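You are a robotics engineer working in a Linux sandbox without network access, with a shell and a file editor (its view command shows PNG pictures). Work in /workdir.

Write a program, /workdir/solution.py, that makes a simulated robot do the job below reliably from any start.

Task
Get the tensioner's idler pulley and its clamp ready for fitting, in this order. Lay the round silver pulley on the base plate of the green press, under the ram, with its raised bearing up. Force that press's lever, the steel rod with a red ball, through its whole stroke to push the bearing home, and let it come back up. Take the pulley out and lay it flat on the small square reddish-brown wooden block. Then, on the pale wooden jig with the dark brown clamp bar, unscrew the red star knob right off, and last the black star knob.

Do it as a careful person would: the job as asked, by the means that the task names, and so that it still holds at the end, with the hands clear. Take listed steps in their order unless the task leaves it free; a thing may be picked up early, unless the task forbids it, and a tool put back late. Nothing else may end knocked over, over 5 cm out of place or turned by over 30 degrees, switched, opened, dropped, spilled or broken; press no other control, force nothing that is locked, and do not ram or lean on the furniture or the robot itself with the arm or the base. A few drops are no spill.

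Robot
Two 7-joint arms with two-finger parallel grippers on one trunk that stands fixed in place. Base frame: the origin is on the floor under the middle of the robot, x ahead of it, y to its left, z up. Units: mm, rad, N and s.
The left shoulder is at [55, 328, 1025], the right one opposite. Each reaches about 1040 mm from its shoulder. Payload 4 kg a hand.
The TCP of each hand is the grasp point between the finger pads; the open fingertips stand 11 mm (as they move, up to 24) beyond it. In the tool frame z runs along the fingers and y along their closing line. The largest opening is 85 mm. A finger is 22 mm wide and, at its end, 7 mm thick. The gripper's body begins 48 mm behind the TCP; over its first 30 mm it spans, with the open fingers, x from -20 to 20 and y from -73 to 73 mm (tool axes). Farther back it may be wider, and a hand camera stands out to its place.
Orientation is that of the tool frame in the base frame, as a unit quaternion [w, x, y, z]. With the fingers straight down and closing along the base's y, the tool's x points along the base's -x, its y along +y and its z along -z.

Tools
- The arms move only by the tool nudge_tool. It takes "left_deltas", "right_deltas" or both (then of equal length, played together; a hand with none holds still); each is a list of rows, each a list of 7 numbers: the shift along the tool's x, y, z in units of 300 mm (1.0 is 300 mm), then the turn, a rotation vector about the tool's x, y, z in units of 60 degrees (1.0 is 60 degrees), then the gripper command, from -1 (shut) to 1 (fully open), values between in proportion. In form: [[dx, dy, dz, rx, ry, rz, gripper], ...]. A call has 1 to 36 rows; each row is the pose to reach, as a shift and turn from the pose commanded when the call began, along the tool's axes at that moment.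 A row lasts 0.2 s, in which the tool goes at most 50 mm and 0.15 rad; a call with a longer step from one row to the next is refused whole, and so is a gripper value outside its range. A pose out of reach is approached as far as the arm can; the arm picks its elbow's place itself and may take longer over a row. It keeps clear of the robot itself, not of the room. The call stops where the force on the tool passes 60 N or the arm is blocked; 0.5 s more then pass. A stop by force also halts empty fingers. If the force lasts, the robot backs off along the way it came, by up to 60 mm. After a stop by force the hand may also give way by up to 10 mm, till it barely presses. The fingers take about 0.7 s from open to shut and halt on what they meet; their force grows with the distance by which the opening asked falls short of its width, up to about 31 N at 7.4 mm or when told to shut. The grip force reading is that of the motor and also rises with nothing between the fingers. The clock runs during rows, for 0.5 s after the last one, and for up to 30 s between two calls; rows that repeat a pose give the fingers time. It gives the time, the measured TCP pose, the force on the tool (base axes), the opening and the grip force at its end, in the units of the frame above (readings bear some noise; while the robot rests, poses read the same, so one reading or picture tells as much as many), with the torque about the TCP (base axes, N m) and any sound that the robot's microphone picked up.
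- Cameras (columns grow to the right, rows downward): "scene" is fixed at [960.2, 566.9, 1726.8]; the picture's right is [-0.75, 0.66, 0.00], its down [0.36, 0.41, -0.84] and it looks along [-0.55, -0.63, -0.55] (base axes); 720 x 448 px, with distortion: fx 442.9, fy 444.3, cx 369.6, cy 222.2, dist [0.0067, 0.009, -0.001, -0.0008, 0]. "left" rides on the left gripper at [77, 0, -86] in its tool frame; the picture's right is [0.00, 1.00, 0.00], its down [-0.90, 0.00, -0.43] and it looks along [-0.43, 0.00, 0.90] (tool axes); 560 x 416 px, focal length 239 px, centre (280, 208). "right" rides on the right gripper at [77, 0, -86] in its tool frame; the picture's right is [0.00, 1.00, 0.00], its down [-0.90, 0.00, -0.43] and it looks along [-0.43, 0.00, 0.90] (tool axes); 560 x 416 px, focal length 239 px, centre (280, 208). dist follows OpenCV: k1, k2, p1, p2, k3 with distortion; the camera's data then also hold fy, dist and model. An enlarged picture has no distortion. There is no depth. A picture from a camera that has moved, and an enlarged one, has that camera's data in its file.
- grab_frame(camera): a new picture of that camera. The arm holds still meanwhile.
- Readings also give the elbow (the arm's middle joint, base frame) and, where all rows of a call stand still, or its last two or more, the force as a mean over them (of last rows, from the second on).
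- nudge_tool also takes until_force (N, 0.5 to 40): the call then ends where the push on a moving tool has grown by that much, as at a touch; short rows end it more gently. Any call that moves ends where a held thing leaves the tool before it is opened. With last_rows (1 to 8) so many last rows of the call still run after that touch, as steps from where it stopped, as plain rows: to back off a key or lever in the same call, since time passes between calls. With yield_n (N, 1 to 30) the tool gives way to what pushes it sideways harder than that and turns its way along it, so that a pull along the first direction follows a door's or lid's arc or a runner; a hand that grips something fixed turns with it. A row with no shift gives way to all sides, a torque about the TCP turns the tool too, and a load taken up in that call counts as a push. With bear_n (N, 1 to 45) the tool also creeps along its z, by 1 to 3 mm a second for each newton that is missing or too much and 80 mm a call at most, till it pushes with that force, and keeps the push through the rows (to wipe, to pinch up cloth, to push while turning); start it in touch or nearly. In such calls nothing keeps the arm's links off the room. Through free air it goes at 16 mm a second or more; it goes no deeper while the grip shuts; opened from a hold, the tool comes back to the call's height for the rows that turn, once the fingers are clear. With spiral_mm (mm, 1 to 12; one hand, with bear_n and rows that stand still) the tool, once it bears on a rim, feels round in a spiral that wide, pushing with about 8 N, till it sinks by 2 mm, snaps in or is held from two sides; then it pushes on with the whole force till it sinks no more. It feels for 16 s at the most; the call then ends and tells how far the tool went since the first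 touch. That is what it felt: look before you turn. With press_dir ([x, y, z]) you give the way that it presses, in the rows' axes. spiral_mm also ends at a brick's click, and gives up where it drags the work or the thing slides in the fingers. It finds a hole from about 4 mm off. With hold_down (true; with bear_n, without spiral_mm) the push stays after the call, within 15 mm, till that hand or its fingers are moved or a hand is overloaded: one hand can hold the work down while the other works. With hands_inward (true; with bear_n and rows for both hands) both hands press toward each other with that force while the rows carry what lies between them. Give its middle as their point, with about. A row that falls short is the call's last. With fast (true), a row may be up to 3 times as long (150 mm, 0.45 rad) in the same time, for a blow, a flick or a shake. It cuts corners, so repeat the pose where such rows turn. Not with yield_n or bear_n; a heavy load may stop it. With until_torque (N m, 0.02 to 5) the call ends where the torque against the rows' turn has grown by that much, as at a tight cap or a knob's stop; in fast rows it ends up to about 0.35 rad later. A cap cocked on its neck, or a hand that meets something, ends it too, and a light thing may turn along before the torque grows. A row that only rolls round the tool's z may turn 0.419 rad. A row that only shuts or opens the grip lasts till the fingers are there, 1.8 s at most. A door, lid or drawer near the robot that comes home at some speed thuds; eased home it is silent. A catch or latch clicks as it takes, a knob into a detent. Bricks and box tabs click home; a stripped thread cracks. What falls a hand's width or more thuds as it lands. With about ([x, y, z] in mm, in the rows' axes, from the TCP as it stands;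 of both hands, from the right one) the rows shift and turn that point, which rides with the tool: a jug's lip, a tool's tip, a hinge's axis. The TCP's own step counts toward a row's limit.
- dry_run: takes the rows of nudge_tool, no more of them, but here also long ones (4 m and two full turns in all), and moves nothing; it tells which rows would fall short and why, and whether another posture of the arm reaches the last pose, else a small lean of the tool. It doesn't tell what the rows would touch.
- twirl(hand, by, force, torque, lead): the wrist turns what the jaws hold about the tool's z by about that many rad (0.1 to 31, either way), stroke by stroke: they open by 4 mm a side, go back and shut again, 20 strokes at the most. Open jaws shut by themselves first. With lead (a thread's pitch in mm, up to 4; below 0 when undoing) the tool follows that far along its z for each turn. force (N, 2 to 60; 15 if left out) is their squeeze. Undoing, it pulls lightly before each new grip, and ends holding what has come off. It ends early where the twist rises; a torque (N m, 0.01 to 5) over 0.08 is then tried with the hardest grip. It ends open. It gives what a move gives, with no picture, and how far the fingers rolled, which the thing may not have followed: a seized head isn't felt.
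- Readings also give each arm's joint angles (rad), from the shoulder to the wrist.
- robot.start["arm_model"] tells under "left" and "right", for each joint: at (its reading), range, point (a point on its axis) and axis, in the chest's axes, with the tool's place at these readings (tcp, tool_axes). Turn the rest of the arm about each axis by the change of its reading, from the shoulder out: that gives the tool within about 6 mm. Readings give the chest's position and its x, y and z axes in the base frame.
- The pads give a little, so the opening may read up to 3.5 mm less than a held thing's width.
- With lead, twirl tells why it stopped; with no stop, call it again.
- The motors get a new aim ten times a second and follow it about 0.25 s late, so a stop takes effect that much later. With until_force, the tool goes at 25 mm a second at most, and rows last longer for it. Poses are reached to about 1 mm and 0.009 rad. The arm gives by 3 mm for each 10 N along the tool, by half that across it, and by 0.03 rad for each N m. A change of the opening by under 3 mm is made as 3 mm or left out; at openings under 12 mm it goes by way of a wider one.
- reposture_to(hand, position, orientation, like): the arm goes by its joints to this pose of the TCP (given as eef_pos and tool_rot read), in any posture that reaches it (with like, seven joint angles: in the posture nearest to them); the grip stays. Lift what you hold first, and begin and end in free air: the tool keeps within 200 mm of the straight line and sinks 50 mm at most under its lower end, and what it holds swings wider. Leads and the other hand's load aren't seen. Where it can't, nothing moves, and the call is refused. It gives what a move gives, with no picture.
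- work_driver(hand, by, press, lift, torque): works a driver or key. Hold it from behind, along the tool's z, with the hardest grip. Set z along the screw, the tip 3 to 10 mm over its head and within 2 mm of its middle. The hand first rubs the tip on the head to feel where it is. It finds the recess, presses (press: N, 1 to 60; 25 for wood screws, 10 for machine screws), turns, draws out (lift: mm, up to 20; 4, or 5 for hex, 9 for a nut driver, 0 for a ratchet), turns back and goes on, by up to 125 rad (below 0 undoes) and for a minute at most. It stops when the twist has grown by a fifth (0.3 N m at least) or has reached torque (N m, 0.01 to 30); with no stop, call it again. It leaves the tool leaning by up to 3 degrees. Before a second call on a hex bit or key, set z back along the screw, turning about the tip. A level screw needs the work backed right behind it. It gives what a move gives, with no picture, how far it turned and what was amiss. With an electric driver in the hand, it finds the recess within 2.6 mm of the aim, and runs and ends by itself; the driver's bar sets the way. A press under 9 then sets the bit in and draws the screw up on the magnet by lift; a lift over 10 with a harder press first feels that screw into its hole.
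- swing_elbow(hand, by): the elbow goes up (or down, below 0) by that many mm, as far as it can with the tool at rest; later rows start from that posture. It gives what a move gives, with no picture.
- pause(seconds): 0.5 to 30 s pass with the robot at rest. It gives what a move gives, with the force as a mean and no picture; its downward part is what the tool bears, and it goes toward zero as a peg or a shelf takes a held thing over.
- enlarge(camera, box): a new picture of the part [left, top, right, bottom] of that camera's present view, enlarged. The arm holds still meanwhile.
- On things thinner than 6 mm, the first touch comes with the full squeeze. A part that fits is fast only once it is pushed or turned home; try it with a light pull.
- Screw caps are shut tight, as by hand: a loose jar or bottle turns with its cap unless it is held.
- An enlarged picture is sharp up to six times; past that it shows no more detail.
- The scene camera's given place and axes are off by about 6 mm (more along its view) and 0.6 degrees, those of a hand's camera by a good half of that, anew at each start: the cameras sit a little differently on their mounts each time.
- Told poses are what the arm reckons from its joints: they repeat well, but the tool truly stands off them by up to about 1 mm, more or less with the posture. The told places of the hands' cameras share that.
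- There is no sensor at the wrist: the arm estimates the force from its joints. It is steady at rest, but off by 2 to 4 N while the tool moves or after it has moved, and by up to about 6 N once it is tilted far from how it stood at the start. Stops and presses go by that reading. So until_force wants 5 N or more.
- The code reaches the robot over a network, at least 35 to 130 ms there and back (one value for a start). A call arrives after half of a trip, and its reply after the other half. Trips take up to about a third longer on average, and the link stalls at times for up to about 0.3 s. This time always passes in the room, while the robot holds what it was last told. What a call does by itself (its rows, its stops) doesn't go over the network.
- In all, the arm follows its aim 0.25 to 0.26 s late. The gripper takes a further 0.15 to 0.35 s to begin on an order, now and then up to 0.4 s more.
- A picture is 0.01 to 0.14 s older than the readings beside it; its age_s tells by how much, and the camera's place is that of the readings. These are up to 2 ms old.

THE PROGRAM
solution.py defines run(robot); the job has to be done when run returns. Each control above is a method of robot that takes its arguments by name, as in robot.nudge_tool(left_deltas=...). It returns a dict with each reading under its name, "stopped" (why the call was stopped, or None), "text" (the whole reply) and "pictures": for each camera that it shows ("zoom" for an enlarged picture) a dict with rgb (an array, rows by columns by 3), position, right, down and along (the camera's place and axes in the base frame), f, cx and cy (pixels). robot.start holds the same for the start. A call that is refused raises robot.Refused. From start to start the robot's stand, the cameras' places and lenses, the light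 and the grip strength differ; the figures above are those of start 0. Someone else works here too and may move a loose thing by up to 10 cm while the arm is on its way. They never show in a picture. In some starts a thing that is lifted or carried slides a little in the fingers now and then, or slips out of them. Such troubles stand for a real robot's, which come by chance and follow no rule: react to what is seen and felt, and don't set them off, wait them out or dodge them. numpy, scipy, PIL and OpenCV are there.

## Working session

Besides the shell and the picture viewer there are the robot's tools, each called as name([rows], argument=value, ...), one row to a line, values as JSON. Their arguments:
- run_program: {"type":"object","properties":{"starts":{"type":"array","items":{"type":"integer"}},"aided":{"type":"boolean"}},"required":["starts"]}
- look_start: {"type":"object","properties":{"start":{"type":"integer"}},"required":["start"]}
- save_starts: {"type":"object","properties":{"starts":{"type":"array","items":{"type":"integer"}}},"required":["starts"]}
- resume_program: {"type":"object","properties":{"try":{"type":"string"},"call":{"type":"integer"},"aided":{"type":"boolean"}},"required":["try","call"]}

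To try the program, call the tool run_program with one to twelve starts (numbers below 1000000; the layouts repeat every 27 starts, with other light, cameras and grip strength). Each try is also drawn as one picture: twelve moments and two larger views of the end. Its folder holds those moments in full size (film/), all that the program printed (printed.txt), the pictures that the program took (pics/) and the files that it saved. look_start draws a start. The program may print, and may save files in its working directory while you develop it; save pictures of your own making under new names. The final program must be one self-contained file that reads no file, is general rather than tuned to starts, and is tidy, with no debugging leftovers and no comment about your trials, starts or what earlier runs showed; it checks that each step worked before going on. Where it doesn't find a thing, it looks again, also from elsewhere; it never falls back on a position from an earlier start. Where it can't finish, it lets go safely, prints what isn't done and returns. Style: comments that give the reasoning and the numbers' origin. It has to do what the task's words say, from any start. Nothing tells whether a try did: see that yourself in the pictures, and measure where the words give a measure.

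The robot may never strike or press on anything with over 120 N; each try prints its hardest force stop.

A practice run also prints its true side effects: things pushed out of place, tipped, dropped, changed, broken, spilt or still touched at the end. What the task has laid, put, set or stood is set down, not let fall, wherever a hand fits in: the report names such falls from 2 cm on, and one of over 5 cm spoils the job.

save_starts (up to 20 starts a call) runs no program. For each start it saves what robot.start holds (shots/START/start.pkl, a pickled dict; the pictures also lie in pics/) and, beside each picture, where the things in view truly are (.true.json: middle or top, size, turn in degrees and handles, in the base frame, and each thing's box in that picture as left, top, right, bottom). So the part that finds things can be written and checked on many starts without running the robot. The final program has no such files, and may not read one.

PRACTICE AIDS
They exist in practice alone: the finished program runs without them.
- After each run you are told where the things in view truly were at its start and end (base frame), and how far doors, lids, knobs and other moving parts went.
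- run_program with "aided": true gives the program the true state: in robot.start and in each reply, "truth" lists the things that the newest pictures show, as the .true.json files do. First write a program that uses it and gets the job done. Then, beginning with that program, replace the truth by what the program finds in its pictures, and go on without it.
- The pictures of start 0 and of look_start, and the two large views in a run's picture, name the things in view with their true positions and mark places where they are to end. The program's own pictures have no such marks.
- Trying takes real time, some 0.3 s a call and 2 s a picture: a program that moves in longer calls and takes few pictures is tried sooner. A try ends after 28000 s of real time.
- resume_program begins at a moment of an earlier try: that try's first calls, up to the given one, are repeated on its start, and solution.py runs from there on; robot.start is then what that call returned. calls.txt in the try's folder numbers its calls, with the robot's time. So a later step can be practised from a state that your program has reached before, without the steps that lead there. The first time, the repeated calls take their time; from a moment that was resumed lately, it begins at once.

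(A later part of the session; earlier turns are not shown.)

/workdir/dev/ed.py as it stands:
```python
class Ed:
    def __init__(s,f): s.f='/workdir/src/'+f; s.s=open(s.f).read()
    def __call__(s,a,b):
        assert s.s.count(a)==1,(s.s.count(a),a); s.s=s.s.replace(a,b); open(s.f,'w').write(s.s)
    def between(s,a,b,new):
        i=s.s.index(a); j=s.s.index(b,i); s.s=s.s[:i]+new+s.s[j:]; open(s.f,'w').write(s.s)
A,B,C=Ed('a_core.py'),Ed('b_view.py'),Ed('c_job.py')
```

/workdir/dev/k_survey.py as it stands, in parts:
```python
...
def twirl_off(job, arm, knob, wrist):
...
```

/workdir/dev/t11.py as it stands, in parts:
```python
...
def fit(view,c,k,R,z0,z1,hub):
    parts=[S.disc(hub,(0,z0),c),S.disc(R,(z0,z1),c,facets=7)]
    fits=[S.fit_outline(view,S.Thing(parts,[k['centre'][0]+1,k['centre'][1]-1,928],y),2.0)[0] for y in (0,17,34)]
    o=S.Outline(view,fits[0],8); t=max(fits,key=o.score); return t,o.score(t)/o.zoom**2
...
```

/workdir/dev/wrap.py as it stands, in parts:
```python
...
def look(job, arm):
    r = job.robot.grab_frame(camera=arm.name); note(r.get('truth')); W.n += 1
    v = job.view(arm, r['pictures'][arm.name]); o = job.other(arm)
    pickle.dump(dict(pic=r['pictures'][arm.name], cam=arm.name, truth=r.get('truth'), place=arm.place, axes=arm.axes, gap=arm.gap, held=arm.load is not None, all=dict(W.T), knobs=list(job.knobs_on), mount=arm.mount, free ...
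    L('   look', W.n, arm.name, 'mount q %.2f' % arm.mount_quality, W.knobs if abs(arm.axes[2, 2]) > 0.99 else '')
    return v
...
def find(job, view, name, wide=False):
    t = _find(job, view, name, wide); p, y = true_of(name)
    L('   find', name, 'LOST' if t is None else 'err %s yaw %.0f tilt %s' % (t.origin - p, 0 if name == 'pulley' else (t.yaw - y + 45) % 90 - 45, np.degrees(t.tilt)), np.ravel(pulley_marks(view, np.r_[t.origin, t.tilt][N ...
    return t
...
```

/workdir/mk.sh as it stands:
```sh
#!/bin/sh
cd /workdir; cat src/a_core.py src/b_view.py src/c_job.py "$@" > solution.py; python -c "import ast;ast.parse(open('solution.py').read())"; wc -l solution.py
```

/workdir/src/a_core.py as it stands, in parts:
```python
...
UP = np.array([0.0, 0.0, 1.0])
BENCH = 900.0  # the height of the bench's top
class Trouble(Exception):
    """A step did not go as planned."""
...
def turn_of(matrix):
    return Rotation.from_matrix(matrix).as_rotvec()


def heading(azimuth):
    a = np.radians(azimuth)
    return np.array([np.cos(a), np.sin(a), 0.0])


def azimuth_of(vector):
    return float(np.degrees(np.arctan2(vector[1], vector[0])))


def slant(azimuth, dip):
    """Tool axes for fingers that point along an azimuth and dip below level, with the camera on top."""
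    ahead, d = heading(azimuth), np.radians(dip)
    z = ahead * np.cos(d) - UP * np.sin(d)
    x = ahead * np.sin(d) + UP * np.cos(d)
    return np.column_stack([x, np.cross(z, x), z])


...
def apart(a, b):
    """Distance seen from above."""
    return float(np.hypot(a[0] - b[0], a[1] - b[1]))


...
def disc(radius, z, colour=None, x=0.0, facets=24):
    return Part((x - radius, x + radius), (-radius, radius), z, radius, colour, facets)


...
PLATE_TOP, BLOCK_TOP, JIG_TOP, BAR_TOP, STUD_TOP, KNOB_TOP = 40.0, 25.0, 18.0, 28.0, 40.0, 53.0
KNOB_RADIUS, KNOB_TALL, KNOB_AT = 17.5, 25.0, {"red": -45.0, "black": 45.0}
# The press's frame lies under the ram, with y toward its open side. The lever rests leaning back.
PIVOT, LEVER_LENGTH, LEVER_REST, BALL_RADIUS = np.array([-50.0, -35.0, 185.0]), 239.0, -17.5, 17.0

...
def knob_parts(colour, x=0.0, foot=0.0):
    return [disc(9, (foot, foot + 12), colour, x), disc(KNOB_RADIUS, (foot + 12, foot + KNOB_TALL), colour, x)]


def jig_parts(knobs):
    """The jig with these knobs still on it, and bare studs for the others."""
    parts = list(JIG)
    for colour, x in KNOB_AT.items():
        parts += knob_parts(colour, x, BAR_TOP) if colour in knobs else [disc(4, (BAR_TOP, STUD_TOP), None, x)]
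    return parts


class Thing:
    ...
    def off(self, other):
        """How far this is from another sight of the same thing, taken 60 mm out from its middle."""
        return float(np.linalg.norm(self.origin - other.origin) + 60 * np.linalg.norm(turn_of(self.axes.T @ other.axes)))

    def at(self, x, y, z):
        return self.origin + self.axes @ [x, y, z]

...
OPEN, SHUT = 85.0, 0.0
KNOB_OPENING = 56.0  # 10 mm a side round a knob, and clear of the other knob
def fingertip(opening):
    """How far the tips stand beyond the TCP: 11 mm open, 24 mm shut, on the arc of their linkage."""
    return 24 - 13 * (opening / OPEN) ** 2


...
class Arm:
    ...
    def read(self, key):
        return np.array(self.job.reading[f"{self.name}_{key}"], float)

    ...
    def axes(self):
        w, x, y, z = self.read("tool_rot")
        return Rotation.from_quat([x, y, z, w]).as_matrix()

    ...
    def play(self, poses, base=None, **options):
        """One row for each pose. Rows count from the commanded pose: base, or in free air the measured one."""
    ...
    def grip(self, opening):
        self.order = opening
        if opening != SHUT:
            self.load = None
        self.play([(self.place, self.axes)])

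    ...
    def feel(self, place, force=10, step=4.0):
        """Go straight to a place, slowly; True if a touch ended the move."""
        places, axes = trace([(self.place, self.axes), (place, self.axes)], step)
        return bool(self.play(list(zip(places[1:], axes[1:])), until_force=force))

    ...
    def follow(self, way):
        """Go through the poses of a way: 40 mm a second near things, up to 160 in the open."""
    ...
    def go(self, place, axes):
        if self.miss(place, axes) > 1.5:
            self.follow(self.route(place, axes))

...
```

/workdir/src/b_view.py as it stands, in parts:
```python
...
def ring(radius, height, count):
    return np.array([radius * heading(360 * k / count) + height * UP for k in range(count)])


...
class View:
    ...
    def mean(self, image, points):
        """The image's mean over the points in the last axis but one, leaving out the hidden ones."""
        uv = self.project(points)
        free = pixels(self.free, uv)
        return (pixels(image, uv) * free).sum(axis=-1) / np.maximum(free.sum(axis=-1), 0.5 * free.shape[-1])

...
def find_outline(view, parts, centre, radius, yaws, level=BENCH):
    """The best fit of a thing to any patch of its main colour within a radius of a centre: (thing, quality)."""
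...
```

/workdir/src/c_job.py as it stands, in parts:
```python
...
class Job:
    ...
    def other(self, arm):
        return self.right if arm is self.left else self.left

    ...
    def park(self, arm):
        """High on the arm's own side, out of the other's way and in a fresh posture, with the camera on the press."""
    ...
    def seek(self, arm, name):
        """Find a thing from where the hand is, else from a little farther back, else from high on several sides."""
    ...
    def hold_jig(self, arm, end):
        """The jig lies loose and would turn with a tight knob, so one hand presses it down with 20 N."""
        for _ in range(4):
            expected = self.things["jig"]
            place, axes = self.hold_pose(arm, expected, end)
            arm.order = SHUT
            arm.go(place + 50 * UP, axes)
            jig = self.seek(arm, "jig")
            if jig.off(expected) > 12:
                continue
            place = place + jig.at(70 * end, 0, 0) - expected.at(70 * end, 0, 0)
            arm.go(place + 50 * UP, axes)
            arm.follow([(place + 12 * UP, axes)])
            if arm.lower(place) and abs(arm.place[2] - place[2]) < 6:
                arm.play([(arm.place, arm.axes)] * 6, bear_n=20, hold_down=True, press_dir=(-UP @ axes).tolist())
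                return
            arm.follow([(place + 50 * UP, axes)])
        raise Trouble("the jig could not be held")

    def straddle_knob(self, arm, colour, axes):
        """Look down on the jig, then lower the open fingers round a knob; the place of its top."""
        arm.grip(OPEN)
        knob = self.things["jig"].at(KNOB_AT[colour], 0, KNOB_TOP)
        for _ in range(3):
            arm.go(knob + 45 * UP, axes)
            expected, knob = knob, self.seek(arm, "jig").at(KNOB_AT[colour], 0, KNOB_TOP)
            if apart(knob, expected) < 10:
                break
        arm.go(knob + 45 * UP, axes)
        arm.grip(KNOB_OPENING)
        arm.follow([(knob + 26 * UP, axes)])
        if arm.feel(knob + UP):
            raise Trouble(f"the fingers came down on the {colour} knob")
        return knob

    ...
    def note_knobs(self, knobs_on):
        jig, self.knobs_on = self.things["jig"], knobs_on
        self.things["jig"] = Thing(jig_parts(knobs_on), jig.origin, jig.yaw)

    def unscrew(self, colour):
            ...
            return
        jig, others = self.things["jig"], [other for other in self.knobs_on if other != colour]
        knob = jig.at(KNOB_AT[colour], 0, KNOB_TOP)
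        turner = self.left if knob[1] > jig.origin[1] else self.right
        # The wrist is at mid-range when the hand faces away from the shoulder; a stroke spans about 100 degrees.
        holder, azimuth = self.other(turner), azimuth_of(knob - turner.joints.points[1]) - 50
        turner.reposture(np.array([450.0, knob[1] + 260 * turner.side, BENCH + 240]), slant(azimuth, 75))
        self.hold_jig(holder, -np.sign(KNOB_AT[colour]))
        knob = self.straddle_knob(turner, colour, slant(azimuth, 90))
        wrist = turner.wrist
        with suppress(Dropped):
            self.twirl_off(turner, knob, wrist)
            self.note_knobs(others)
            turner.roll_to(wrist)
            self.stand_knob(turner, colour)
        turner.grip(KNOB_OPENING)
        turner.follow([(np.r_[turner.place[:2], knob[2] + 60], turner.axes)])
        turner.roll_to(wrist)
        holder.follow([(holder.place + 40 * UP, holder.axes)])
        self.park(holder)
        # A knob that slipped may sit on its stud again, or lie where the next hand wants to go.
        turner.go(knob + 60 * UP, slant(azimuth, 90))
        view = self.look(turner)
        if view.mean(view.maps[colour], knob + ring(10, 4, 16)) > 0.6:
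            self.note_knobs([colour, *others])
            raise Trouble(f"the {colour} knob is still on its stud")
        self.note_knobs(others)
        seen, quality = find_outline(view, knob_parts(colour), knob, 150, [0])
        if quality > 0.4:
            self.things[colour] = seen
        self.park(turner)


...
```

```bash
cd /workdir && cat dev/k_base.py; echo ------; cat dev/k_pawl.py; echo ------; cat dev/k_survey.py; echo ------; cat dev/t11.py; echo ------; cat dev/wrap.py; echo -----; cat dev/drop.py; echo ----; cat dev/lv.py; cat dev/sv.py
```

```text
import numpy as np
np.set_printoptions(precision=1, suppress=True, linewidth=200)
def tr(robot):
    r = robot.grab_frame(camera='left')
    print('   TRUE', [(t['name'][:4], t['centre'], t['yaw']) for t in r['truth'] if t['name'] in ('star knob', 'clamping jig') and t['centre'][0] < 480])
def say(r, what):
    print(what, 't%.0f' % r['time_s'], np.array(r['left_eef_pos']), 'F', np.array(r['left_wrist_force']), 'Tz', r['left_ft_torque'][2], 'gap', r['left_finger_gap'], 'grip', r['left_grip_force'], 'RF', np.array(r['right_wrist_force']), [l for l in r['text'].split('\n') if l.startswith(('fingers', 'strokes', 'stopped'))])
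------
from scipy.spatial.transform import Rotation
UP=np.array([0,0,1.])
def rv(v): return Rotation.from_rotvec(v).as_matrix()
class H:
    def __init__(s,robot,name): s.r=robot; s.n=name; s.last=robot.start
    def get(s,k): return np.array(s.last[s.n+'_'+k],float)
    @property
    def p(s): return s.get('eef_pos')
    @property
    def R(s): w,x,y,z=s.get('tool_rot'); return Rotation.from_quat([x,y,z,w]).as_matrix()
    def play(s,poses,g,base=None,**k):
        p0,r0=base or (s.p,s.R)
        s.last=s.r.nudge_tool(**{s.n+'_deltas':[[*map(float,(p-p0)@r0/300),*map(float,Rotation.from_matrix(r0.T@r).as_rotvec()/(np.pi/3)),g] for p,r in poses]},**k)
        if s.last['stopped']: print('STOP',s.last['stopped'][:80])
def slant(az):
    a=np.radians(az); x=np.array([np.cos(a),np.sin(a),0]); return np.column_stack([x,np.cross(-UP,x),-UP])
def state(robot,knob):
    t=robot.grab_frame(camera='left')['truth']
    k=min((x for x in t if x['name']=='star knob'),key=lambda x:np.hypot(*(np.array(x['centre'])-knob)[:2])); j=[x for x in t if x['name']=='clamping jig'][0]
    return np.array(k['centre']), round((k['yaw']-j['yaw']+180)%360-180), j['yaw'], j.get('tilt')
def pawl(robot,T,knob,e,az0,steps,step=0.08,per=1,z=954,ey=0):
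    def pose(a): r=slant(az0+np.degrees(a)); return np.r_[knob[:2],z]+e*r[:,0]+ey*r[:,1], r
    w=Rotation.from_matrix(T.R.T@pose(0)[1]).as_rotvec(); n=int(abs(w[2])/0.14)+2
    T.play([(T.p+(pose(0)[0]-T.p)*k/n,T.R@rv(w*k/n)) for k in range(1,n+1)],0.35)
    T.play([pose(0)]*2,0.35); f0=T.get('wrist_force')
    T.play([pose(0)],-1,pose(0)); print('e',e,'gap',T.get('finger_gap'),'err',(T.p-pose(0)[0])@T.R)
    for k in range(steps):
        T.play([pose((k+(i+1)/per)*step) for i in range(per)],-1,pose(k*step))
        f=T.get('wrist_force')-f0; tz=T.get('ft_torque')[2]+np.cross(T.p-knob,f)[2]/1000
        c,rel,jy,jt=state(robot,knob)
        print('  %.2f F%s Tk %.2f gap %.1f'%((k+1)*step,(f@T.R).round().astype(int),tz,T.get('finger_gap')),'err',((T.p-pose((k+1)*step)[0])@T.R)[:2],'knob',((c-knob)@T.R)[:2],'rel',rel)
    T.play([(T.p,T.R)],0.35,pose(steps*step))
def stroke(robot,T,e,pre,sgn=1,phase=0,aim=105.5,total=0.6,z=954,n=6,per=1):
    t=robot.grab_frame(camera='left')['truth']; k=min((x for x in t if x['name']=='star knob'),key=lambda x:np.hypot(*(np.array(x['centre'])-T.p)[:2])); knob=np.array(k['centre'])
    azs=[k['yaw']+90*sgn+360/7*i for i in range(-14,8)]; az0=min(azs,key=lambda a:abs(a-(aim-180+10*sgn)))+phase*sgn
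    def pose(a,o): r=slant(az0+sgn*np.degrees(a)); return np.r_[knob[:2],z]-o*r[:,0], r
    w=Rotation.from_matrix(T.R.T@pose(0,e)[1]).as_rotvec(); m=int(abs(w[2])/0.14)+2
    T.play([(T.p+(pose(0,e)[0]-T.p)*i/m,T.R@rv(w*i/m)) for i in range(1,m+1)],0.35)
    T.play([pose(0,e)]*2,0.35); f0=T.get('wrist_force'); t0=T.get('ft_torque')[2]
    T.play([pose(0,e)],-1,pose(0,e)); base=pose(0,e); out=['%.1f'%T.get('finger_gap')]
    for i in range(1,n+1):
        nxt=pose(total*i/n,e-pre); T.play([pose(total*(i-1+(j+1)/per)/n,e-pre) for j in range(per)],-1,base); base=nxt
        f=T.get('wrist_force')-f0; tz=T.get('ft_torque')[2]-t0+np.cross(T.p-knob,f)[2]/1000
        out.append('%.2f/%.0f/%.0f'%(-sgn*tz,-f@T.R[:,0],(knob-T.p)@T.R[:,0]))
        if T.get('finger_gap')<32: out.append('off'); break
    c,rel,jy,jt=state(robot,knob)
    print('e',e,'pre',pre,'ph',phase,'z',z,*out,'moved',((c-knob)@T.R)[:2],'rel',rel,'tilt',jt)
    T.play([base],0.35,base)
------

def rel(job, arm, knob):
    t = job.robot.grab_frame(camera=arm.name)['truth']
    k = min((x for x in t if x['name'] == 'star knob'), key=lambda x: apart(x['centre'], knob)); j = [x for x in t if x['name'] == 'clamping jig'][0]
    return round((k['yaw'] - j['yaw'] + 180) % 360 - 180), j['yaw']
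def twirl_off(job, arm, knob, wrist):
    t0 = arm.read('ft_torque')[2]
    arm.grip(SHUT); out = []; base = (arm.place, arm.axes); p, r = base
    g = arm.read('grip_force')
    for k in range(1, 21):
        pose = (p, r @ turn(-0.04 * k * UP)); arm.play([pose] * 2, base); base = pose
        out.append('%.2f' % (t0 - arm.read('ft_torque')[2]))
        if k % 5 == 0: out.append(str(rel(job, arm, knob)))
    L('EXP', arm.name, 'grip %.1f' % g, ' '.join(out))
    arm.grip(KNOB_OPENING); arm.follow([(arm.place + 60 * UP, arm.axes)])
    h = job.other(arm); h.follow([(h.place + 40 * UP, h.axes)]); job.park(h); job.park(arm)
    raise StopIteration
Job.twirl_off = twirl_off
def run(robot):
    note(robot.start.get('truth')); job = Job(robot); job.park(job.left)
    v = job.look(job.left); job.find(v, 'press'); job.find(v, 'vise')
    job.left.go(job.press.at(-210, 340, 200), slant(job.inward, 35)); v = job.look(job.left); job.find(v, 'jig'); job.find(v, 'vise'); job.park(job.left)
    for c in ('red', 'black'):
        with suppress(StopIteration): job.unscrew(c)
------
import sys,glob,pickle; sys.path[:0]=['.','dev']
import numpy as np, solution as S
from lv import lv
np.set_printoptions(precision=1,suppress=True,linewidth=200)
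cases=[]
for f in sorted(glob.glob('runs/0*_start*/v*.pkl')):
    v=pickle.load(open(f,'rb'))
    if 'free' in v and v['axes'][2,2]<-0.99 and v['gap']>84 and v['truth']:
        ks=[t for t in v['truth'] if t['name']=='star knob' and S.apart(t['centre'],v['place'])<10]
        if ks:
            p=f.split('/'); _,view=lv(int(p[1][:3]),p[1].split('start')[1],int(p[2][1:4])); cases.append((f[5:],'red' if v['cam']=='right' else 'black',view,ks[0]))
print(len(cases))
def fit(view,c,k,R,z0,z1,hub):
    parts=[S.disc(hub,(0,z0),c),S.disc(R,(z0,z1),c,facets=7)]
    fits=[S.fit_outline(view,S.Thing(parts,[k['centre'][0]+1,k['centre'][1]-1,928],y),2.0)[0] for y in (0,17,34)]
    o=S.Outline(view,fits[0],8); t=max(fits,key=o.score); return t,o.score(t)/o.zoom**2
if __name__=='__main__':
  for R,z0,z1,hub in ((17.5,12,25,9),(19,12,25,9),(19,14,26,9),(19,16,26,9),(19,12,26,9),(18.5,14,26,9)):
    E=[]
    for n,c,view,k in cases:
        t,s=fit(view,c,k,R,z0,z1,hub); E.append([*((t.origin-k['centre'])[:2]@view.axes[:2,:2]),(t.yaw+180-k['yaw']+25.7)%(360/7)-25.7,s,c=='red'])
    E=np.array(E); print(R,z0,z1,hub,'red',E[E[:,4]==1,:4].mean(0),E[E[:,4]==1,:3].std(0),'black',E[E[:,4]==0,:4].mean(0),E[E[:,4]==0,:3].std(0),'max',np.abs(E[:,:3]).max(0))
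------


# ======== dev wrapper
import pickle, time, traceback
np.set_printoptions(precision=1, suppress=True, linewidth=200)
LOGF = open('log.txt', 'w')
def L(*a): print(*a, file=LOGF, flush=True)
class W: T = {}; n = 0; job = None; knobs = []; last = None
def note(truth):
    for t in truth or []:
        if t['name'] == 'star knob': continue
        old = W.T.get(t['name'])
        if old and t['name'] in ('idler pulley', 'cherry foot block', 'clamping jig', 'pulley bearing') and (np.abs(np.subtract(old['centre'], t['centre'])).max() > 1.5 or abs(old.get('tilt', 0) - t.get('tilt', 0)) > 1) and t['name'] != 'pulley bearing':
            L('   TRUE', t['name'], t['centre'], t['yaw'], t.get('tilt'))
        W.T[t['name']] = t
    W.knobs = [(t['centre'], t.get('tilt')) for t in truth or [] if t['name'] == 'star knob']
_call = Arm.call
def call(arm, control, **a):
    try: return _call(arm, control, **a)
    except arm.job.robot.Refused as e: L('REFUSED', control, e); raise
    finally:
        r = arm.job.reading
        txt = [l[:110] for l in r['text'].split('\n') if not l.startswith(('right_', 'left_', 'chest', 'time', 'stops so', 'left joints', 'right joints', 'truth', 'strokes'))]
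        fr = [f.name for f in traceback.extract_stack()[:-1] if f.name not in ('call', 'play', 'run', '<module>', '<lambda>')][-3:]
        L('%.0f' % r['time_s'], arm.name[0], '>'.join(fr), len(a.get(arm.name + '_deltas', [])), arm.place.round().astype(int), 'F', arm.read('wrist_force').round().astype(int), 'g%.0f' % arm.gap, 'q', arm.read('joint angles'), txt or '')
Arm.call = call
def look(job, arm):
    r = job.robot.grab_frame(camera=arm.name); note(r.get('truth')); W.n += 1
    v = job.view(arm, r['pictures'][arm.name]); o = job.other(arm)
    pickle.dump(dict(pic=r['pictures'][arm.name], cam=arm.name, truth=r.get('truth'), place=arm.place, axes=arm.axes, gap=arm.gap, held=arm.load is not None, all=dict(W.T), knobs=list(job.knobs_on), mount=arm.mount, free=v.free.astype(np.uint8), things={k: (t.origin, t.yaw, t.tilt) for k, t in job.things.items()}), open('v%03d.pkl' % W.n, 'wb'))
    L('   look', W.n, arm.name, 'mount q %.2f' % arm.mount_quality, W.knobs if abs(arm.axes[2, 2]) > 0.99 else '')
    return v
Job.look = look
def true_of(name):
    k = {'pulley': 'idler pulley', 'block': 'cherry foot block', 'jig': 'clamping jig'}.get(name)
    if k in W.T: t = W.T[k]; return np.array([*t['centre'][:2], t['foot_top_z'][0]]), t['yaw']
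    if name in ('press', 'vise') and 'arbor press anvil' in W.T: return np.array(W.T['arbor press anvil']['top']) + ([0, 0, -40] if name == 'press' else [-340, -68, -40]), 0
    return np.full(3, np.nan), 0
_find = Job.find
def find(job, view, name, wide=False):
    t = _find(job, view, name, wide); p, y = true_of(name)
    L('   find', name, 'LOST' if t is None else 'err %s yaw %.0f tilt %s' % (t.origin - p, 0 if name == 'pulley' else (t.yaw - y + 45) % 90 - 45, np.degrees(t.tilt)), np.ravel(pulley_marks(view, np.r_[t.origin, t.tilt][None], 1.2)).round(2).tolist() if t and name == 'pulley' and 0 else '')
    return t
Job.find = find
_fit = fit_outline
def fit_outline(view, guess, step):
    t, q = _fit(view, guess, step)
    if step != 8.0: L('   fit', t.origin, '%.1f q %.2f' % (t.yaw, q))
    return t, q
_fo = find_outline
def find_outline(*a, **k):
    t, q = _fo(*a, **k); L('   outline q %.2f' % q); return t, q
_hop = Job.plan_hop
def plan_hop(job, goals):
    g, goal, r = _hop(job, goals); L('   plan az %.0f dip %.0f ->' % (facing(g[1]), np.degrees(np.arcsin(-g[1][2, 2]))), goal - job.press.origin, 'az %.0f' % facing(r[1])); return g, goal, r
Job.plan_hop = plan_hop
_lower = Arm.lower
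def lower(arm, place):
    if arm.load is not None and arm.gap > 60:
        note(arm.job.robot.grab_frame(camera='left').get('truth')); t = W.T['idler pulley']; L('   HELD', np.array(t['centre']) - arm.place, t.get('tilt'))
    return _lower(arm, place)
Arm.lower = lower
_run = run
def run(robot):
    note(robot.start.get('truth'))
    try: _run(robot)
    except Exception: print(traceback.format_exc()[-500:])
-----

KEYS = {np.float64(960.2): 0, np.float64(648.6): 1, np.float64(940.1): 2, np.float64(749.6): 3, np.float64(1004.9): 4, np.float64(737.0): 5, np.float64(715.7): 6, np.float64(1190.1): 7, np.float64(737.2): 8, np.float64(1228.9): 9, np.float64(1047.1): 10, np.float64(1213.3): 11, np.float64(853.6): 12, np.float64(950.9): 13, np.float64(740.5): 14, np.float64(685.4): 15, np.float64(805.2): 16, np.float64(596.7): 17, np.float64(530.4): 18, np.float64(952.3): 19, np.float64(1009.7): 20, np.float64(1020.5): 21, np.float64(715.4): 22, np.float64(679.4): 23, np.float64(536.8): 24, np.float64(812.0): 25, np.float64(714.4): 26, np.float64(1258.8): 27, np.float64(941.9): 28, np.float64(763.7): 29, np.float64(751.2): 30, np.float64(898.5): 31, np.float64(882.8): 32, np.float64(747.8): 33, np.float64(811.3): 34, np.float64(900.2): 35, np.float64(482.4): 36, np.float64(672.9): 37, np.float64(971.5): 38, np.float64(883.7): 39}
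# staged drops: start -> (which carry, place in the press frame of the pulley's foot)
PLAN = {9: (1, (-20, 84, 50)), 3: (1, (-80, 30, 58)), 4: (1, (-92, 40, 58)), 10: 'stud'}
_go = Arm.go; W.carry = 0; W.done = False
def fake(arm):
    load = arm.load; arm.grip(min(arm.gap + 15, OPEN)); W.done = True; L('STAGED DROP'); raise Dropped('staged')
def go(arm, place, axes):
    if arm.load is not None and not W.done:
        if arm.gap > 60 and isinstance(W.plan, tuple):
            W.carry += 1
            if W.carry == W.plan[0]:
                _go(arm, arm.job.press.at(*W.plan[1]) + 18 * UP, axes); fake(arm)
        elif W.plan == 'stud': arm.feel(np.r_[arm.job.things['jig'].at(-45, 0, 0)[:2], arm.place[2]]); arm.lower(arm.place - 12 * UP); fake(arm)
        elif W.plan == 'bar': _go(arm, arm.place + [22, 0, 0], arm.axes); fake(arm)
    return _go(arm, place, axes)
Arm.go = go
_run2 = run
def run(robot):
    W.plan = PLAN.get(KEYS.get(round(robot.start['pictures']['scene']['position'][0], 1)))
    if isinstance(W.plan, tuple): Job.unscrew = lambda *a: None
    elif W.plan:
        Job.press_bearing = Job.lay_on_block = lambda job: job.park(job.left); u = Job.unscrew; Job.unscrew = lambda j, c: c == 'red' and u(j, c)
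    _run2(robot)
----
exec(open('dev/data.py').read())
def lv(r,s,n):
    v=pickle.load(open('runs/%03d_start%s/v%03d.pkl'%(r,s,n),'rb')); V=View(v['pic']); R=v['axes']; x=v['mount']; V.eye=V.eye+R@x[:3]; V.axes=turn(R@x[3:])@V.axes; V.free=v['free'].astype(np.float32); return v,V
if __name__=='__main__':
  for a in((17,2,11),(17,2,12),(17,7,9),(16,1,9)):
    v,V=lv(*a); P=true_things(v)['pulley'].origin
    g=np.array([[P[0]+x,P[1]+y,P[2],0,0] for x in np.arange(-14,15,1.) for y in np.arange(-14,15,1.)])
    m=np.array(pulley_marks(V,g,1.2)); k=m[0].argmax(); print(a,g[k,:2]-P[:2],m[:,k],V.project(P))
import sys,pickle,numpy as np,cv2
sys.path.insert(0,'dev')
from vm import mont
ims=[]
for f in sys.argv[2:]:
    r,s,n=f.split(':'); v=pickle.load(open('runs/%03d_start%s/v%03d.pkl'%(int(r),s,int(n)),'rb')); im=(v['pic']['rgb']*(0.55+0.45*v['free'][...,None])).astype(np.uint8); cv2.putText(im,f,(4,16),0,0.55,(255,255,0),2); ims.append(im)
mont(ims,'pics/m0.png',min(3,len(ims)),float(sys.argv[1]))
```

```bash
cd /workdir && ls runs | tail -22; for r in runs/02[1-7]*; do echo "== $r"; [ -f $r/log.txt ] && grep EXP $r/log.txt | cut -c1-260; done; for r in runs/026* runs/027*; do echo "== $r"; cut -c1-200 $r/printed.txt | head -24; done
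```

```text
017_start9
018_start10
018_start17
018_start2
018_start24
018_start3
018_start4
018_start9
019_start17
020_start17
021_start17
022_start0
022_start17
022_start2
022_start41
022_start42
022_start43
023_start17
024_start17
025_start17
026_start17
027_start17
== runs/021_start17
== runs/022_start0
EXP right grip 31.2 0.61 0.77 0.69 0.67 0.52 (11, 90.0) 0.44 0.41 0.56 0.41 0.21 (23, 90.0) 0.29 0.31 0.08 0.17 0.37 (34, 90.0) 0.27 0.27 0.19 0.13 0.19 (46, 90.0)
EXP left grip 30.9 0.75 0.71 0.61 0.63 0.49 (2, 90.0) 0.43 0.39 0.49 0.73 0.80 (3, 91.0) 0.79 0.67 0.60 0.63 0.50 (15, 91.0) 0.42 0.32 0.23 0.24 0.11 (27, 91.0)
== runs/022_start17
EXP right grip 21.9 0.67 0.66 0.69 0.60 0.60 (3, 91.0) 0.59 0.58 0.52 0.55 0.40 (3, 92.0) 0.46 0.52 0.73 0.71 0.69 (6, 93.0) 0.65 0.62 0.55 0.39 0.46 (17, 93.0)
EXP left grip 21.8 0.53 0.49 0.56 0.34 0.37 (0, 94.0) 0.47 0.60 0.78 0.65 0.57 (0, 94.0) 0.64 0.55 0.49 0.40 0.42 (0, 94.0) 0.24 0.42 0.57 0.65 0.59 (0, 95.0)
== runs/022_start2
EXP right grip 37.5 0.46 0.50 0.56 0.51 0.44 (9, 91.0) 0.39 0.41 0.42 0.36 0.35 (21, 91.0) 0.33 0.30 0.16 0.16 0.02 (34, 90.0) 0.11 0.09 0.07 0.06 0.06 (45, 90.0)
EXP left grip 38.0 0.77 0.80 0.82 0.79 0.55 (2, 91.0) 0.74 0.80 0.71 0.69 0.66 (12, 91.0) 0.59 0.44 0.38 0.38 0.32 (24, 91.0) 0.24 0.03 0.11 0.16 0.12 (35, 91.0)
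== runs/022_start41
EXP right grip 22.6 0.51 0.54 0.47 0.33 0.42 (0, 92.0) 0.51 0.33 0.35 0.23 0.17 (0, 92.0) 0.36 0.49 0.48 0.44 0.30 (1, 92.0) 0.43 0.37 0.37 0.29 0.16 (1, 92.0)
EXP left grip 22.7 0.33 0.22 0.20 0.09 0.18 (0, 92.0) 0.28 0.69 0.57 0.60 0.28 (1, 92.0) 0.36 0.41 0.31 0.41 0.18 (0, 92.0) 0.13 0.47 0.54 0.51 0.52 (0, 93.0)
== runs/022_start42
EXP right grip 22.3 0.63 0.50 0.58 0.48 0.45 (0, 92.0) 0.34 0.33 0.32 0.14 0.27 (0, 92.0) 0.33 0.48 0.59 0.39 0.44 (0, 93.0) 0.32 0.44 0.24 0.32 0.22 (1, 92.0)
EXP left grip 22.2 0.35 0.31 0.32 0.16 0.35 (0, 93.0) 0.46 0.51 0.57 0.49 0.47 (0, 94.0) 0.51 0.43 0.44 0.20 0.35 (0, 94.0) 0.32 0.30 0.50 0.48 0.51 (0, 94.0)
== runs/022_start43
EXP right grip 38.7 0.47 0.59 0.58 0.55 0.52 (11, 90.0) 0.40 0.44 0.36 0.45 0.10 (23, 90.0) 0.09 0.20 0.15 0.13 0.09 (34, 90.0) 0.17 0.01 0.00 0.14 0.11 (46, 90.0)
EXP left grip 39.1 0.54 0.42 0.27 0.44 0.53 (0, 91.0) 0.72 0.64 0.77 0.74 0.54 (11, 91.0) 0.51 0.49 0.30 0.20 0.26 (23, 91.0) 0.28 0.12 0.14 0.17 -0.04 (35, 91.0)
== runs/023_start17
== runs/024_start17
== runs/025_start17
== runs/026_start17
== runs/027_start17
== runs/026_start17
e 0 pre 0 ph -8 z 951 36.3 0.35/-1/0 0.29/1/1 0.47/1/2 0.52/2/1 0.54/1/0 0.31/3/1 moved [0. 0.] rel 0 tilt 0
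e 0 pre 0 ph -8 z 962 36.8 0.35/0/0 0.41/1/1 0.50/2/2 0.73/2/2 0.60/2/1 0.55/2/1 moved [0. 0.] rel 0 tilt 0
e 14 pre 4 ph -8 z 954 32.9 0.55/9/15 0.60/12/16 0.56/13/17 -0.12/13/17 off moved [2.8 2.2] rel 0 tilt 0
e 14 pre 8 ph -8 z 954 33.6 0.52/12/14 0.65/15/15 0.78/16/16 0.13/18/15 off moved [2.1 3.5] rel 0 tilt 0
e 14 pre 4 ph -14 z 954 32.9 0.53/9/15 0.53/11/16 0.61/13/17 0.15/16/18 off moved [1.2 0.8] rel 0 tilt 0
e 12 pre 4 ph -8 z 954 34.0 0.42/9/13 0.63/11/14 0.83/12/16 0.65/14/17 0.06/14/16 off moved [2.2 3.5] rel 0 tilt 0
e 12 pre 4 ph -14 z 954 34.0 0.46/9/12 0.57/11/13 0.68/12/14 0.83/14/15 1.00/17/16 0.10/15/16 off moved [2.7 2.4] rel 0 tilt 0
e 12 pre 2 ph -20 z 954 34.5 -0.03/6/12 0.09/7/14 0.16/8/15 0.33/12/16 0.43/11/17 0.46/15/18 -0.21/15/18 off moved [0.2 1. ] rel 0 tilt 0
e 14 pre 8 ph -14 z 954 32.9 0.44/15/14 0.58/15/14 0.89/17/15 0.74/18/16 0.15/17/15 off moved [3.6 3.5] rel 0 tilt 0
e 13 pre 4 ph -10 z 954 33.6 0.06/13/17 moved [0. 0.] rel 27 tilt 0
== runs/027_start17
e 10 pre 4 ph -14 z 954 35.2 0.24/6/10 0.47/8/11 0.61/10/12 0.65/12/14 0.65/15/15 0.07/16/14 0.08/15/14 off moved [4.8 3.3] rel 0 tilt 0
e 8 pre 2 ph -14 z 954 35.2 0.40/6/10 0.59/8/11 0.61/9/12 0.90/11/13 0.85/13/14 0.22/13/13 0.34/13/13 off moved [4.7 3.5] rel 0 tilt 0
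e 10 pre 2 ph -14 z 954 34.7 0.41/6/11 0.57/7/12 0.57/9/13 0.72/10/14 0.99/13/15 0.23/13/15 0.16/14/16 off moved [2.3 3.5] rel 0 tilt 0
e 10 pre 4 ph -19 z 954 34.7 0.49/10/11 0.47/10/11 0.63/13/13 0.59/12/13 0.76/14/14 0.81/15/15 0.10/16/14 off moved [3.6 2.3] rel -1 tilt 0
e 11 pre 4 ph -14 z 960 34.5 0.41/10/13 0.50/10/13 0.46/13/14 0.78/13/15 0.70/14/16 0.13/15/15 off moved [2.7 3.5] rel 0 tilt 0
e 9 pre 3 ph -14 z 960 35.6 0.61/5/9 0.54/8/10 0.50/10/11 0.66/11/13 0.77/12/14 0.86/14/15 0.18/13/13 off moved [3.9 3.2] rel 0 tilt 0
e 13 pre 5 ph -14 z 960 33.1 0.44/10/15 0.48/11/16 0.66/14/16 0.69/16/17 -0.06/16/17 off moved [2.1 1.9] rel 0 tilt 0
e 11 pre 4 ph -8 z 960 34.7 0.73/9/12 0.74/10/13 0.87/11/14 0.81/12/15 0.17/13/13 0.35/15/14 off moved [4.  4.2] rel 0 tilt 0
e 11 pre 4 ph -14 z 958 34.7 0.37/17/15 moved [-0.2  1.4] rel 21 tilt 0
```

```bash
cd /workdir && ./mk.sh && cat > dev/t12.py <<'E'
exec(open('dev/t11.py').read().split("def fit(")[0])
import time
E=[]
for n,c,view,k in cases:
    t0=time.time()
    parts=[S.disc(9,(0,12),c),S.disc(19,(12,25),c,facets=7)]
    t,q=S.find_outline(view,parts,k['centre'],15,(0,17,34),928.)
    if t is None: print(n,'none'); continue
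    on=['red','black'] if c=='red' else ['black']
    j,qj=S.find_outline(view,S.jig_parts(on),k['centre'],150,range(0,360,20))
    e=(j.at(S.KNOB_AT[c],0,0)-k['centre'])[:2]@view.axes[:2,:2]
    E.append([*((t.origin-k['centre'])[:2]@view.axes[:2,:2]),(t.yaw+180-k['yaw']+25.7)%(360/7)-25.7,q*100,*e,qj*100,c=='red']); print(n,c,np.array(E[-1]),'%.1f'%(time.time()-t0))
E=np.array(E)
for r in (1,0): print(E[E[:,-1]==r].mean(0),E[E[:,-1]==r].std(0))
E
python dev/t12.py
```

```text
1278 solution.py
26
016_start1/v016.pkl red [ 0.  -1.6 13.9 97.3 -0.1 -1.5 89.1  1. ] 0.3
016_start1/v019.pkl black [ 0.2 -1.  14.9 78.  -0.1 -0.6 91.   0. ] 0.3
017_start10/v005.pkl red [ 2.2 -1.1 16.2 96.5  2.1 -0.8 88.6  1. ] 0.4
017_start10/v008.pkl black [ 1.1 -2.8 12.4 83.7  1.3 -1.3 90.7  0. ] 0.2
017_start12/v005.pkl red [-0.5  0.4 12.8 97.7 -1.1  0.4 92.6  1. ] 0.3
017_start12/v008.pkl black [ 1.  -2.   8.8 84.7  0.8 -0.4 89.8  0. ] 0.3
018_start10/v005.pkl red [ 0.5 -0.6 13.6 96.8  0.4 -0.2 89.7  1. ] 0.3
018_start10/v009.pkl red [-3.6  1.2 10.4 96.  -1.2  2.1 77.1  1. ] 0.3
018_start17/v022.pkl red [-0.6 -0.1 13.6 91.3 -0.8  0.2 86.   1. ] 0.3
018_start17/v025.pkl black [ 1.1 -0.6 10.4 85.5  0.4  0.1 89.8  0. ] 0.3
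018_start2/v018.pkl red [ 0.6 -0.9 13.6 96.8  0.4 -0.6 91.3  1. ] 0.3
018_start2/v021.pkl black [ 0.3 -1.2 11.9 87.1  0.2 -0.8 93.5  0. ] 0.3
018_start24/v016.pkl red [ 0.7 -0.1 14.4 96.7  0.8 -0.  91.3  1. ] 0.4
018_start24/v019.pkl black [ 1.2 -3.4 13.6 81.9  1.2 -2.  89.3  0. ] 0.3
022_start0/v004.pkl red [-0.8 -1.8 13.5 96.4 -0.8 -1.3 92.4  1. ] 0.4
022_start0/v006.pkl black [ 0.2 -2.6 13.9 85.1  0.  -1.5 52.8  0. ] 0.2
022_start17/v004.pkl red [-0.3 -0.2 15.9 92.6 -0.4  0.2 87.4  1. ] 0.3
022_start17/v006.pkl black [ 1.  -0.3  9.9 86.8  0.8  1.2 58.9  0. ] 0.2
022_start2/v004.pkl red [ 0.7 -0.8 14.3 96.4  0.4 -0.4 92.   1. ] 0.3
022_start2/v006.pkl black [ 0.2 -0.8 12.4 86.3 -0.7  0.9 59.3  0. ] 0.3
022_start41/v004.pkl red [ 0.1  0.3 13.5 96.4 -0.3  0.5 89.8  1. ] 0.3
022_start41/v006.pkl black [-1.4 -0.3 12.3 88.7 -2.1  1.1 60.9  0. ] 0.3
022_start42/v004.pkl red [ 0.9 -0.7 11.3 96.   0.9 -0.4 88.   1. ] 0.3
022_start42/v006.pkl black [ 1.1 -2.  10.9 84.7 -0.1  0.5 56.7  0. ] 0.3
022_start43/v004.pkl red [-0.1 -2.2 14.7 97.  -0.2 -1.8 91.6  1. ] 0.3
022_start43/v006.pkl black [ 0.6 -2.6 13.6 79.5  0.3 -1.6 57.   0. ] 0.3
[-0.  -0.6 13.7 96.   0.  -0.3 89.1  1. ] [1.2 0.9 1.5 1.7 0.9 0.9 3.8 0. ]
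[ 0.6 -1.6 12.1 84.3  0.2 -0.4 74.1  0. ] [ 0.7  1.   1.8  3.   0.9  1.1 16.7  0. ]
```

```bash
cd /workdir && cat > /tmp/e1.py <<'E'
exec(open('/workdir/dev/ed.py').read())
A('''KNOB_RADIUS, KNOB_TALL, KNOB_AT = 17.5, 25.0, {"red": -45.0, "black": 45.0}
''','''KNOB_RADIUS, KNOB_TALL, KNOB_AT = 17.5, 25.0, {"red": -45.0, "black": 45.0}
LOBES, LOBE_RADIUS = 7, 19.0  # a knob is taken as round, except where the turn of its lobes matters
''')
A('''        return float(np.linalg.norm(self.origin - other.origin) + 60 * np.linalg.norm(turn_of(self.axes.T @ other.axes)))
''','''        angle = np.linalg.norm(turn_of(self.axes.T @ other.axes))
        return float(np.linalg.norm(self.origin - other.origin) + 60 * angle)
''')
C('''so one hand presses it down with 20 N."""''','''so one hand presses it down with 40 N."""''')
C('bear_n=20, hold_down','bear_n=40, hold_down')
C.between('    def straddle_knob(','    def twirl_off(','''    def sight_knob(self, arm, colour, azimuth):
        """Look down on a knob: the place of its top, and the azimuth of one of its lobes."""
        star = [disc(9, (0, 12), colour), disc(LOBE_RADIUS, (12, KNOB_TALL), colour, facets=LOBES)]
        for _ in range(4):
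            expected = self.things["jig"].at(KNOB_AT[colour], 0, KNOB_TOP)
            arm.go(expected + 45 * UP, slant(azimuth, 90))
            view = self.look(arm)
            knob = (self.find(view, "jig") or self.seek(arm, "jig")).at(KNOB_AT[colour], 0, KNOB_TOP)
            seen, quality = find_outline(view, star, knob, 15, (0, 17, 34), BENCH + BAR_TOP)
            if apart(knob, expected) < 10 and quality > 0.5:
                return knob, seen.yaw + 180
        raise Trouble(f"the {colour} knob is not plain from above")

    def straddle(self, arm, place, axes):
        """Lower the open fingers round a knob, till the TCP is just over its top."""
        arm.go(place + 26 * UP, axes)
        if arm.feel(place + UP):
            raise Trouble("the fingers came down on a knob")

    def wrench(self, arm, knob, azimuth, offset):
        """Grip a knob, its axis by an offset toward the camera, and lead it 37 degrees round while pushing it on."""
        def pose(angle, behind):
            return knob - behind * heading(azimuth + angle), slant(azimuth + angle, 90)

        self.straddle(arm, *pose(0, offset))
        arm.grip(SHUT)
        arm.play([pose(angle, 0.65 * offset) for angle in np.linspace(3.7, 37, 10)], pose(0, offset))
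        arm.grip(KNOB_OPENING)
        arm.follow([(arm.place + 26 * UP, arm.axes)])

    def loosen(self, arm, colour):
        """Turn a tight knob till its lobes are seen to have gone 30 degrees; its torque is then 0.3 N m at most.

        It needs up to 0.75 N m, and a light grip round its middle slips at 0.55. Gripped 8 to 12 mm off its middle,
        with the closing line 26 degrees short of a lobe, a pad's edge drives that lobe like a pawl, with up to 1 N m.
        That pushes the jig along the tool's x, which is therefore turned toward the hand that holds it.
        """
        holder, pitch = self.other(arm), 360 / LOBES
        knob = self.things["jig"].at(KNOB_AT[colour], 0, KNOB_TOP)
        toward = azimuth_of(holder.place + fingertip(SHUT) * holder.axes[:, 2] - knob)
        knob, lobe = self.sight_knob(arm, colour, toward)
        offsets, turned = [0, 10.5, 9, 12, 10.5], 0.0
        while turned < 30:
            if not offsets:
                raise Trouble(f"the {colour} knob is too tight for the grip")
            before = lobe - self.things["jig"].yaw
            self.wrench(arm, knob, toward + (lobe + 90 - 26 - toward + pitch / 2) % pitch - pitch / 2, offsets[0])
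            knob, lobe = self.sight_knob(arm, colour, toward)
            gain = (lobe - self.things["jig"].yaw - before + 9) % pitch - 9
            turned += gain
            if gain < 8:
                offsets.pop(0)
        return knob

''')
C('''        knob = self.straddle_knob(turner, colour, slant(azimuth, 90))
        wrist = turner.wrist
''','''        turner.order = KNOB_OPENING
        knob = self.loosen(turner, colour)
        self.straddle(turner, knob, slant(azimuth, 90))
        wrist = turner.wrist
''')
C.between('''        view = self.look(turner)
        if view.mean(view.maps[colour], knob''','''        seen, quality = find_outline(view, knob_parts(colour)''','''        view = self.look(turner)
        self.note_knobs(others)
        jig = self.find(view, "jig") or self.things["jig"]
        if any(view.mean(view.maps[colour], jig.at(x, 0, KNOB_TOP) + ring(10, 4, 16)) > 0.6 for x in KNOB_AT.values()):
            self.note_knobs([colour, *others])
            self.find(view, "jig")
            raise Trouble(f"the {colour} knob is still on its stud")
''')
E
python /tmp/e1.py && cat > dev/k_only.py <<'E'

def rel(job, knob):
    t = job.robot.grab_frame(camera='left')['truth'] + job.robot.grab_frame(camera='right')['truth']
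    k = min((x for x in t if x['name'] == 'star knob'), key=lambda x: apart(x['centre'], knob)); j = [x for x in t if x['name'] == 'clamping jig'][0]
    return k, j
_wr = Job.wrench
def wrench(job, arm, knob, azimuth, offset):
    k, j = rel(job, knob); _wr(job, arm, knob, azimuth, offset); k2, j2 = rel(job, knob)
    print('W', arm.name[0], 'e', offset, 'err', ((knob - k['centre']) @ slant(azimuth, 90))[:2], 'ph %.0f' % ((azimuth - 90 - k['yaw'] + 25.7) % (360 / 7) - 25.7),
          'turn %.0f' % ((k2['yaw'] - j2['yaw'] - k['yaw'] + j['yaw'] + 180) % 360 - 180), 'jig', np.subtract(j2['centre'], j['centre'])[:2], j2['yaw'])
Job.wrench = wrench
Job.press_bearing = Job.lay_on_block = lambda job: job.park(job.left)
E
./mk.sh dev/wrap.py dev/k_only.py
```

```text
1401 solution.py
```

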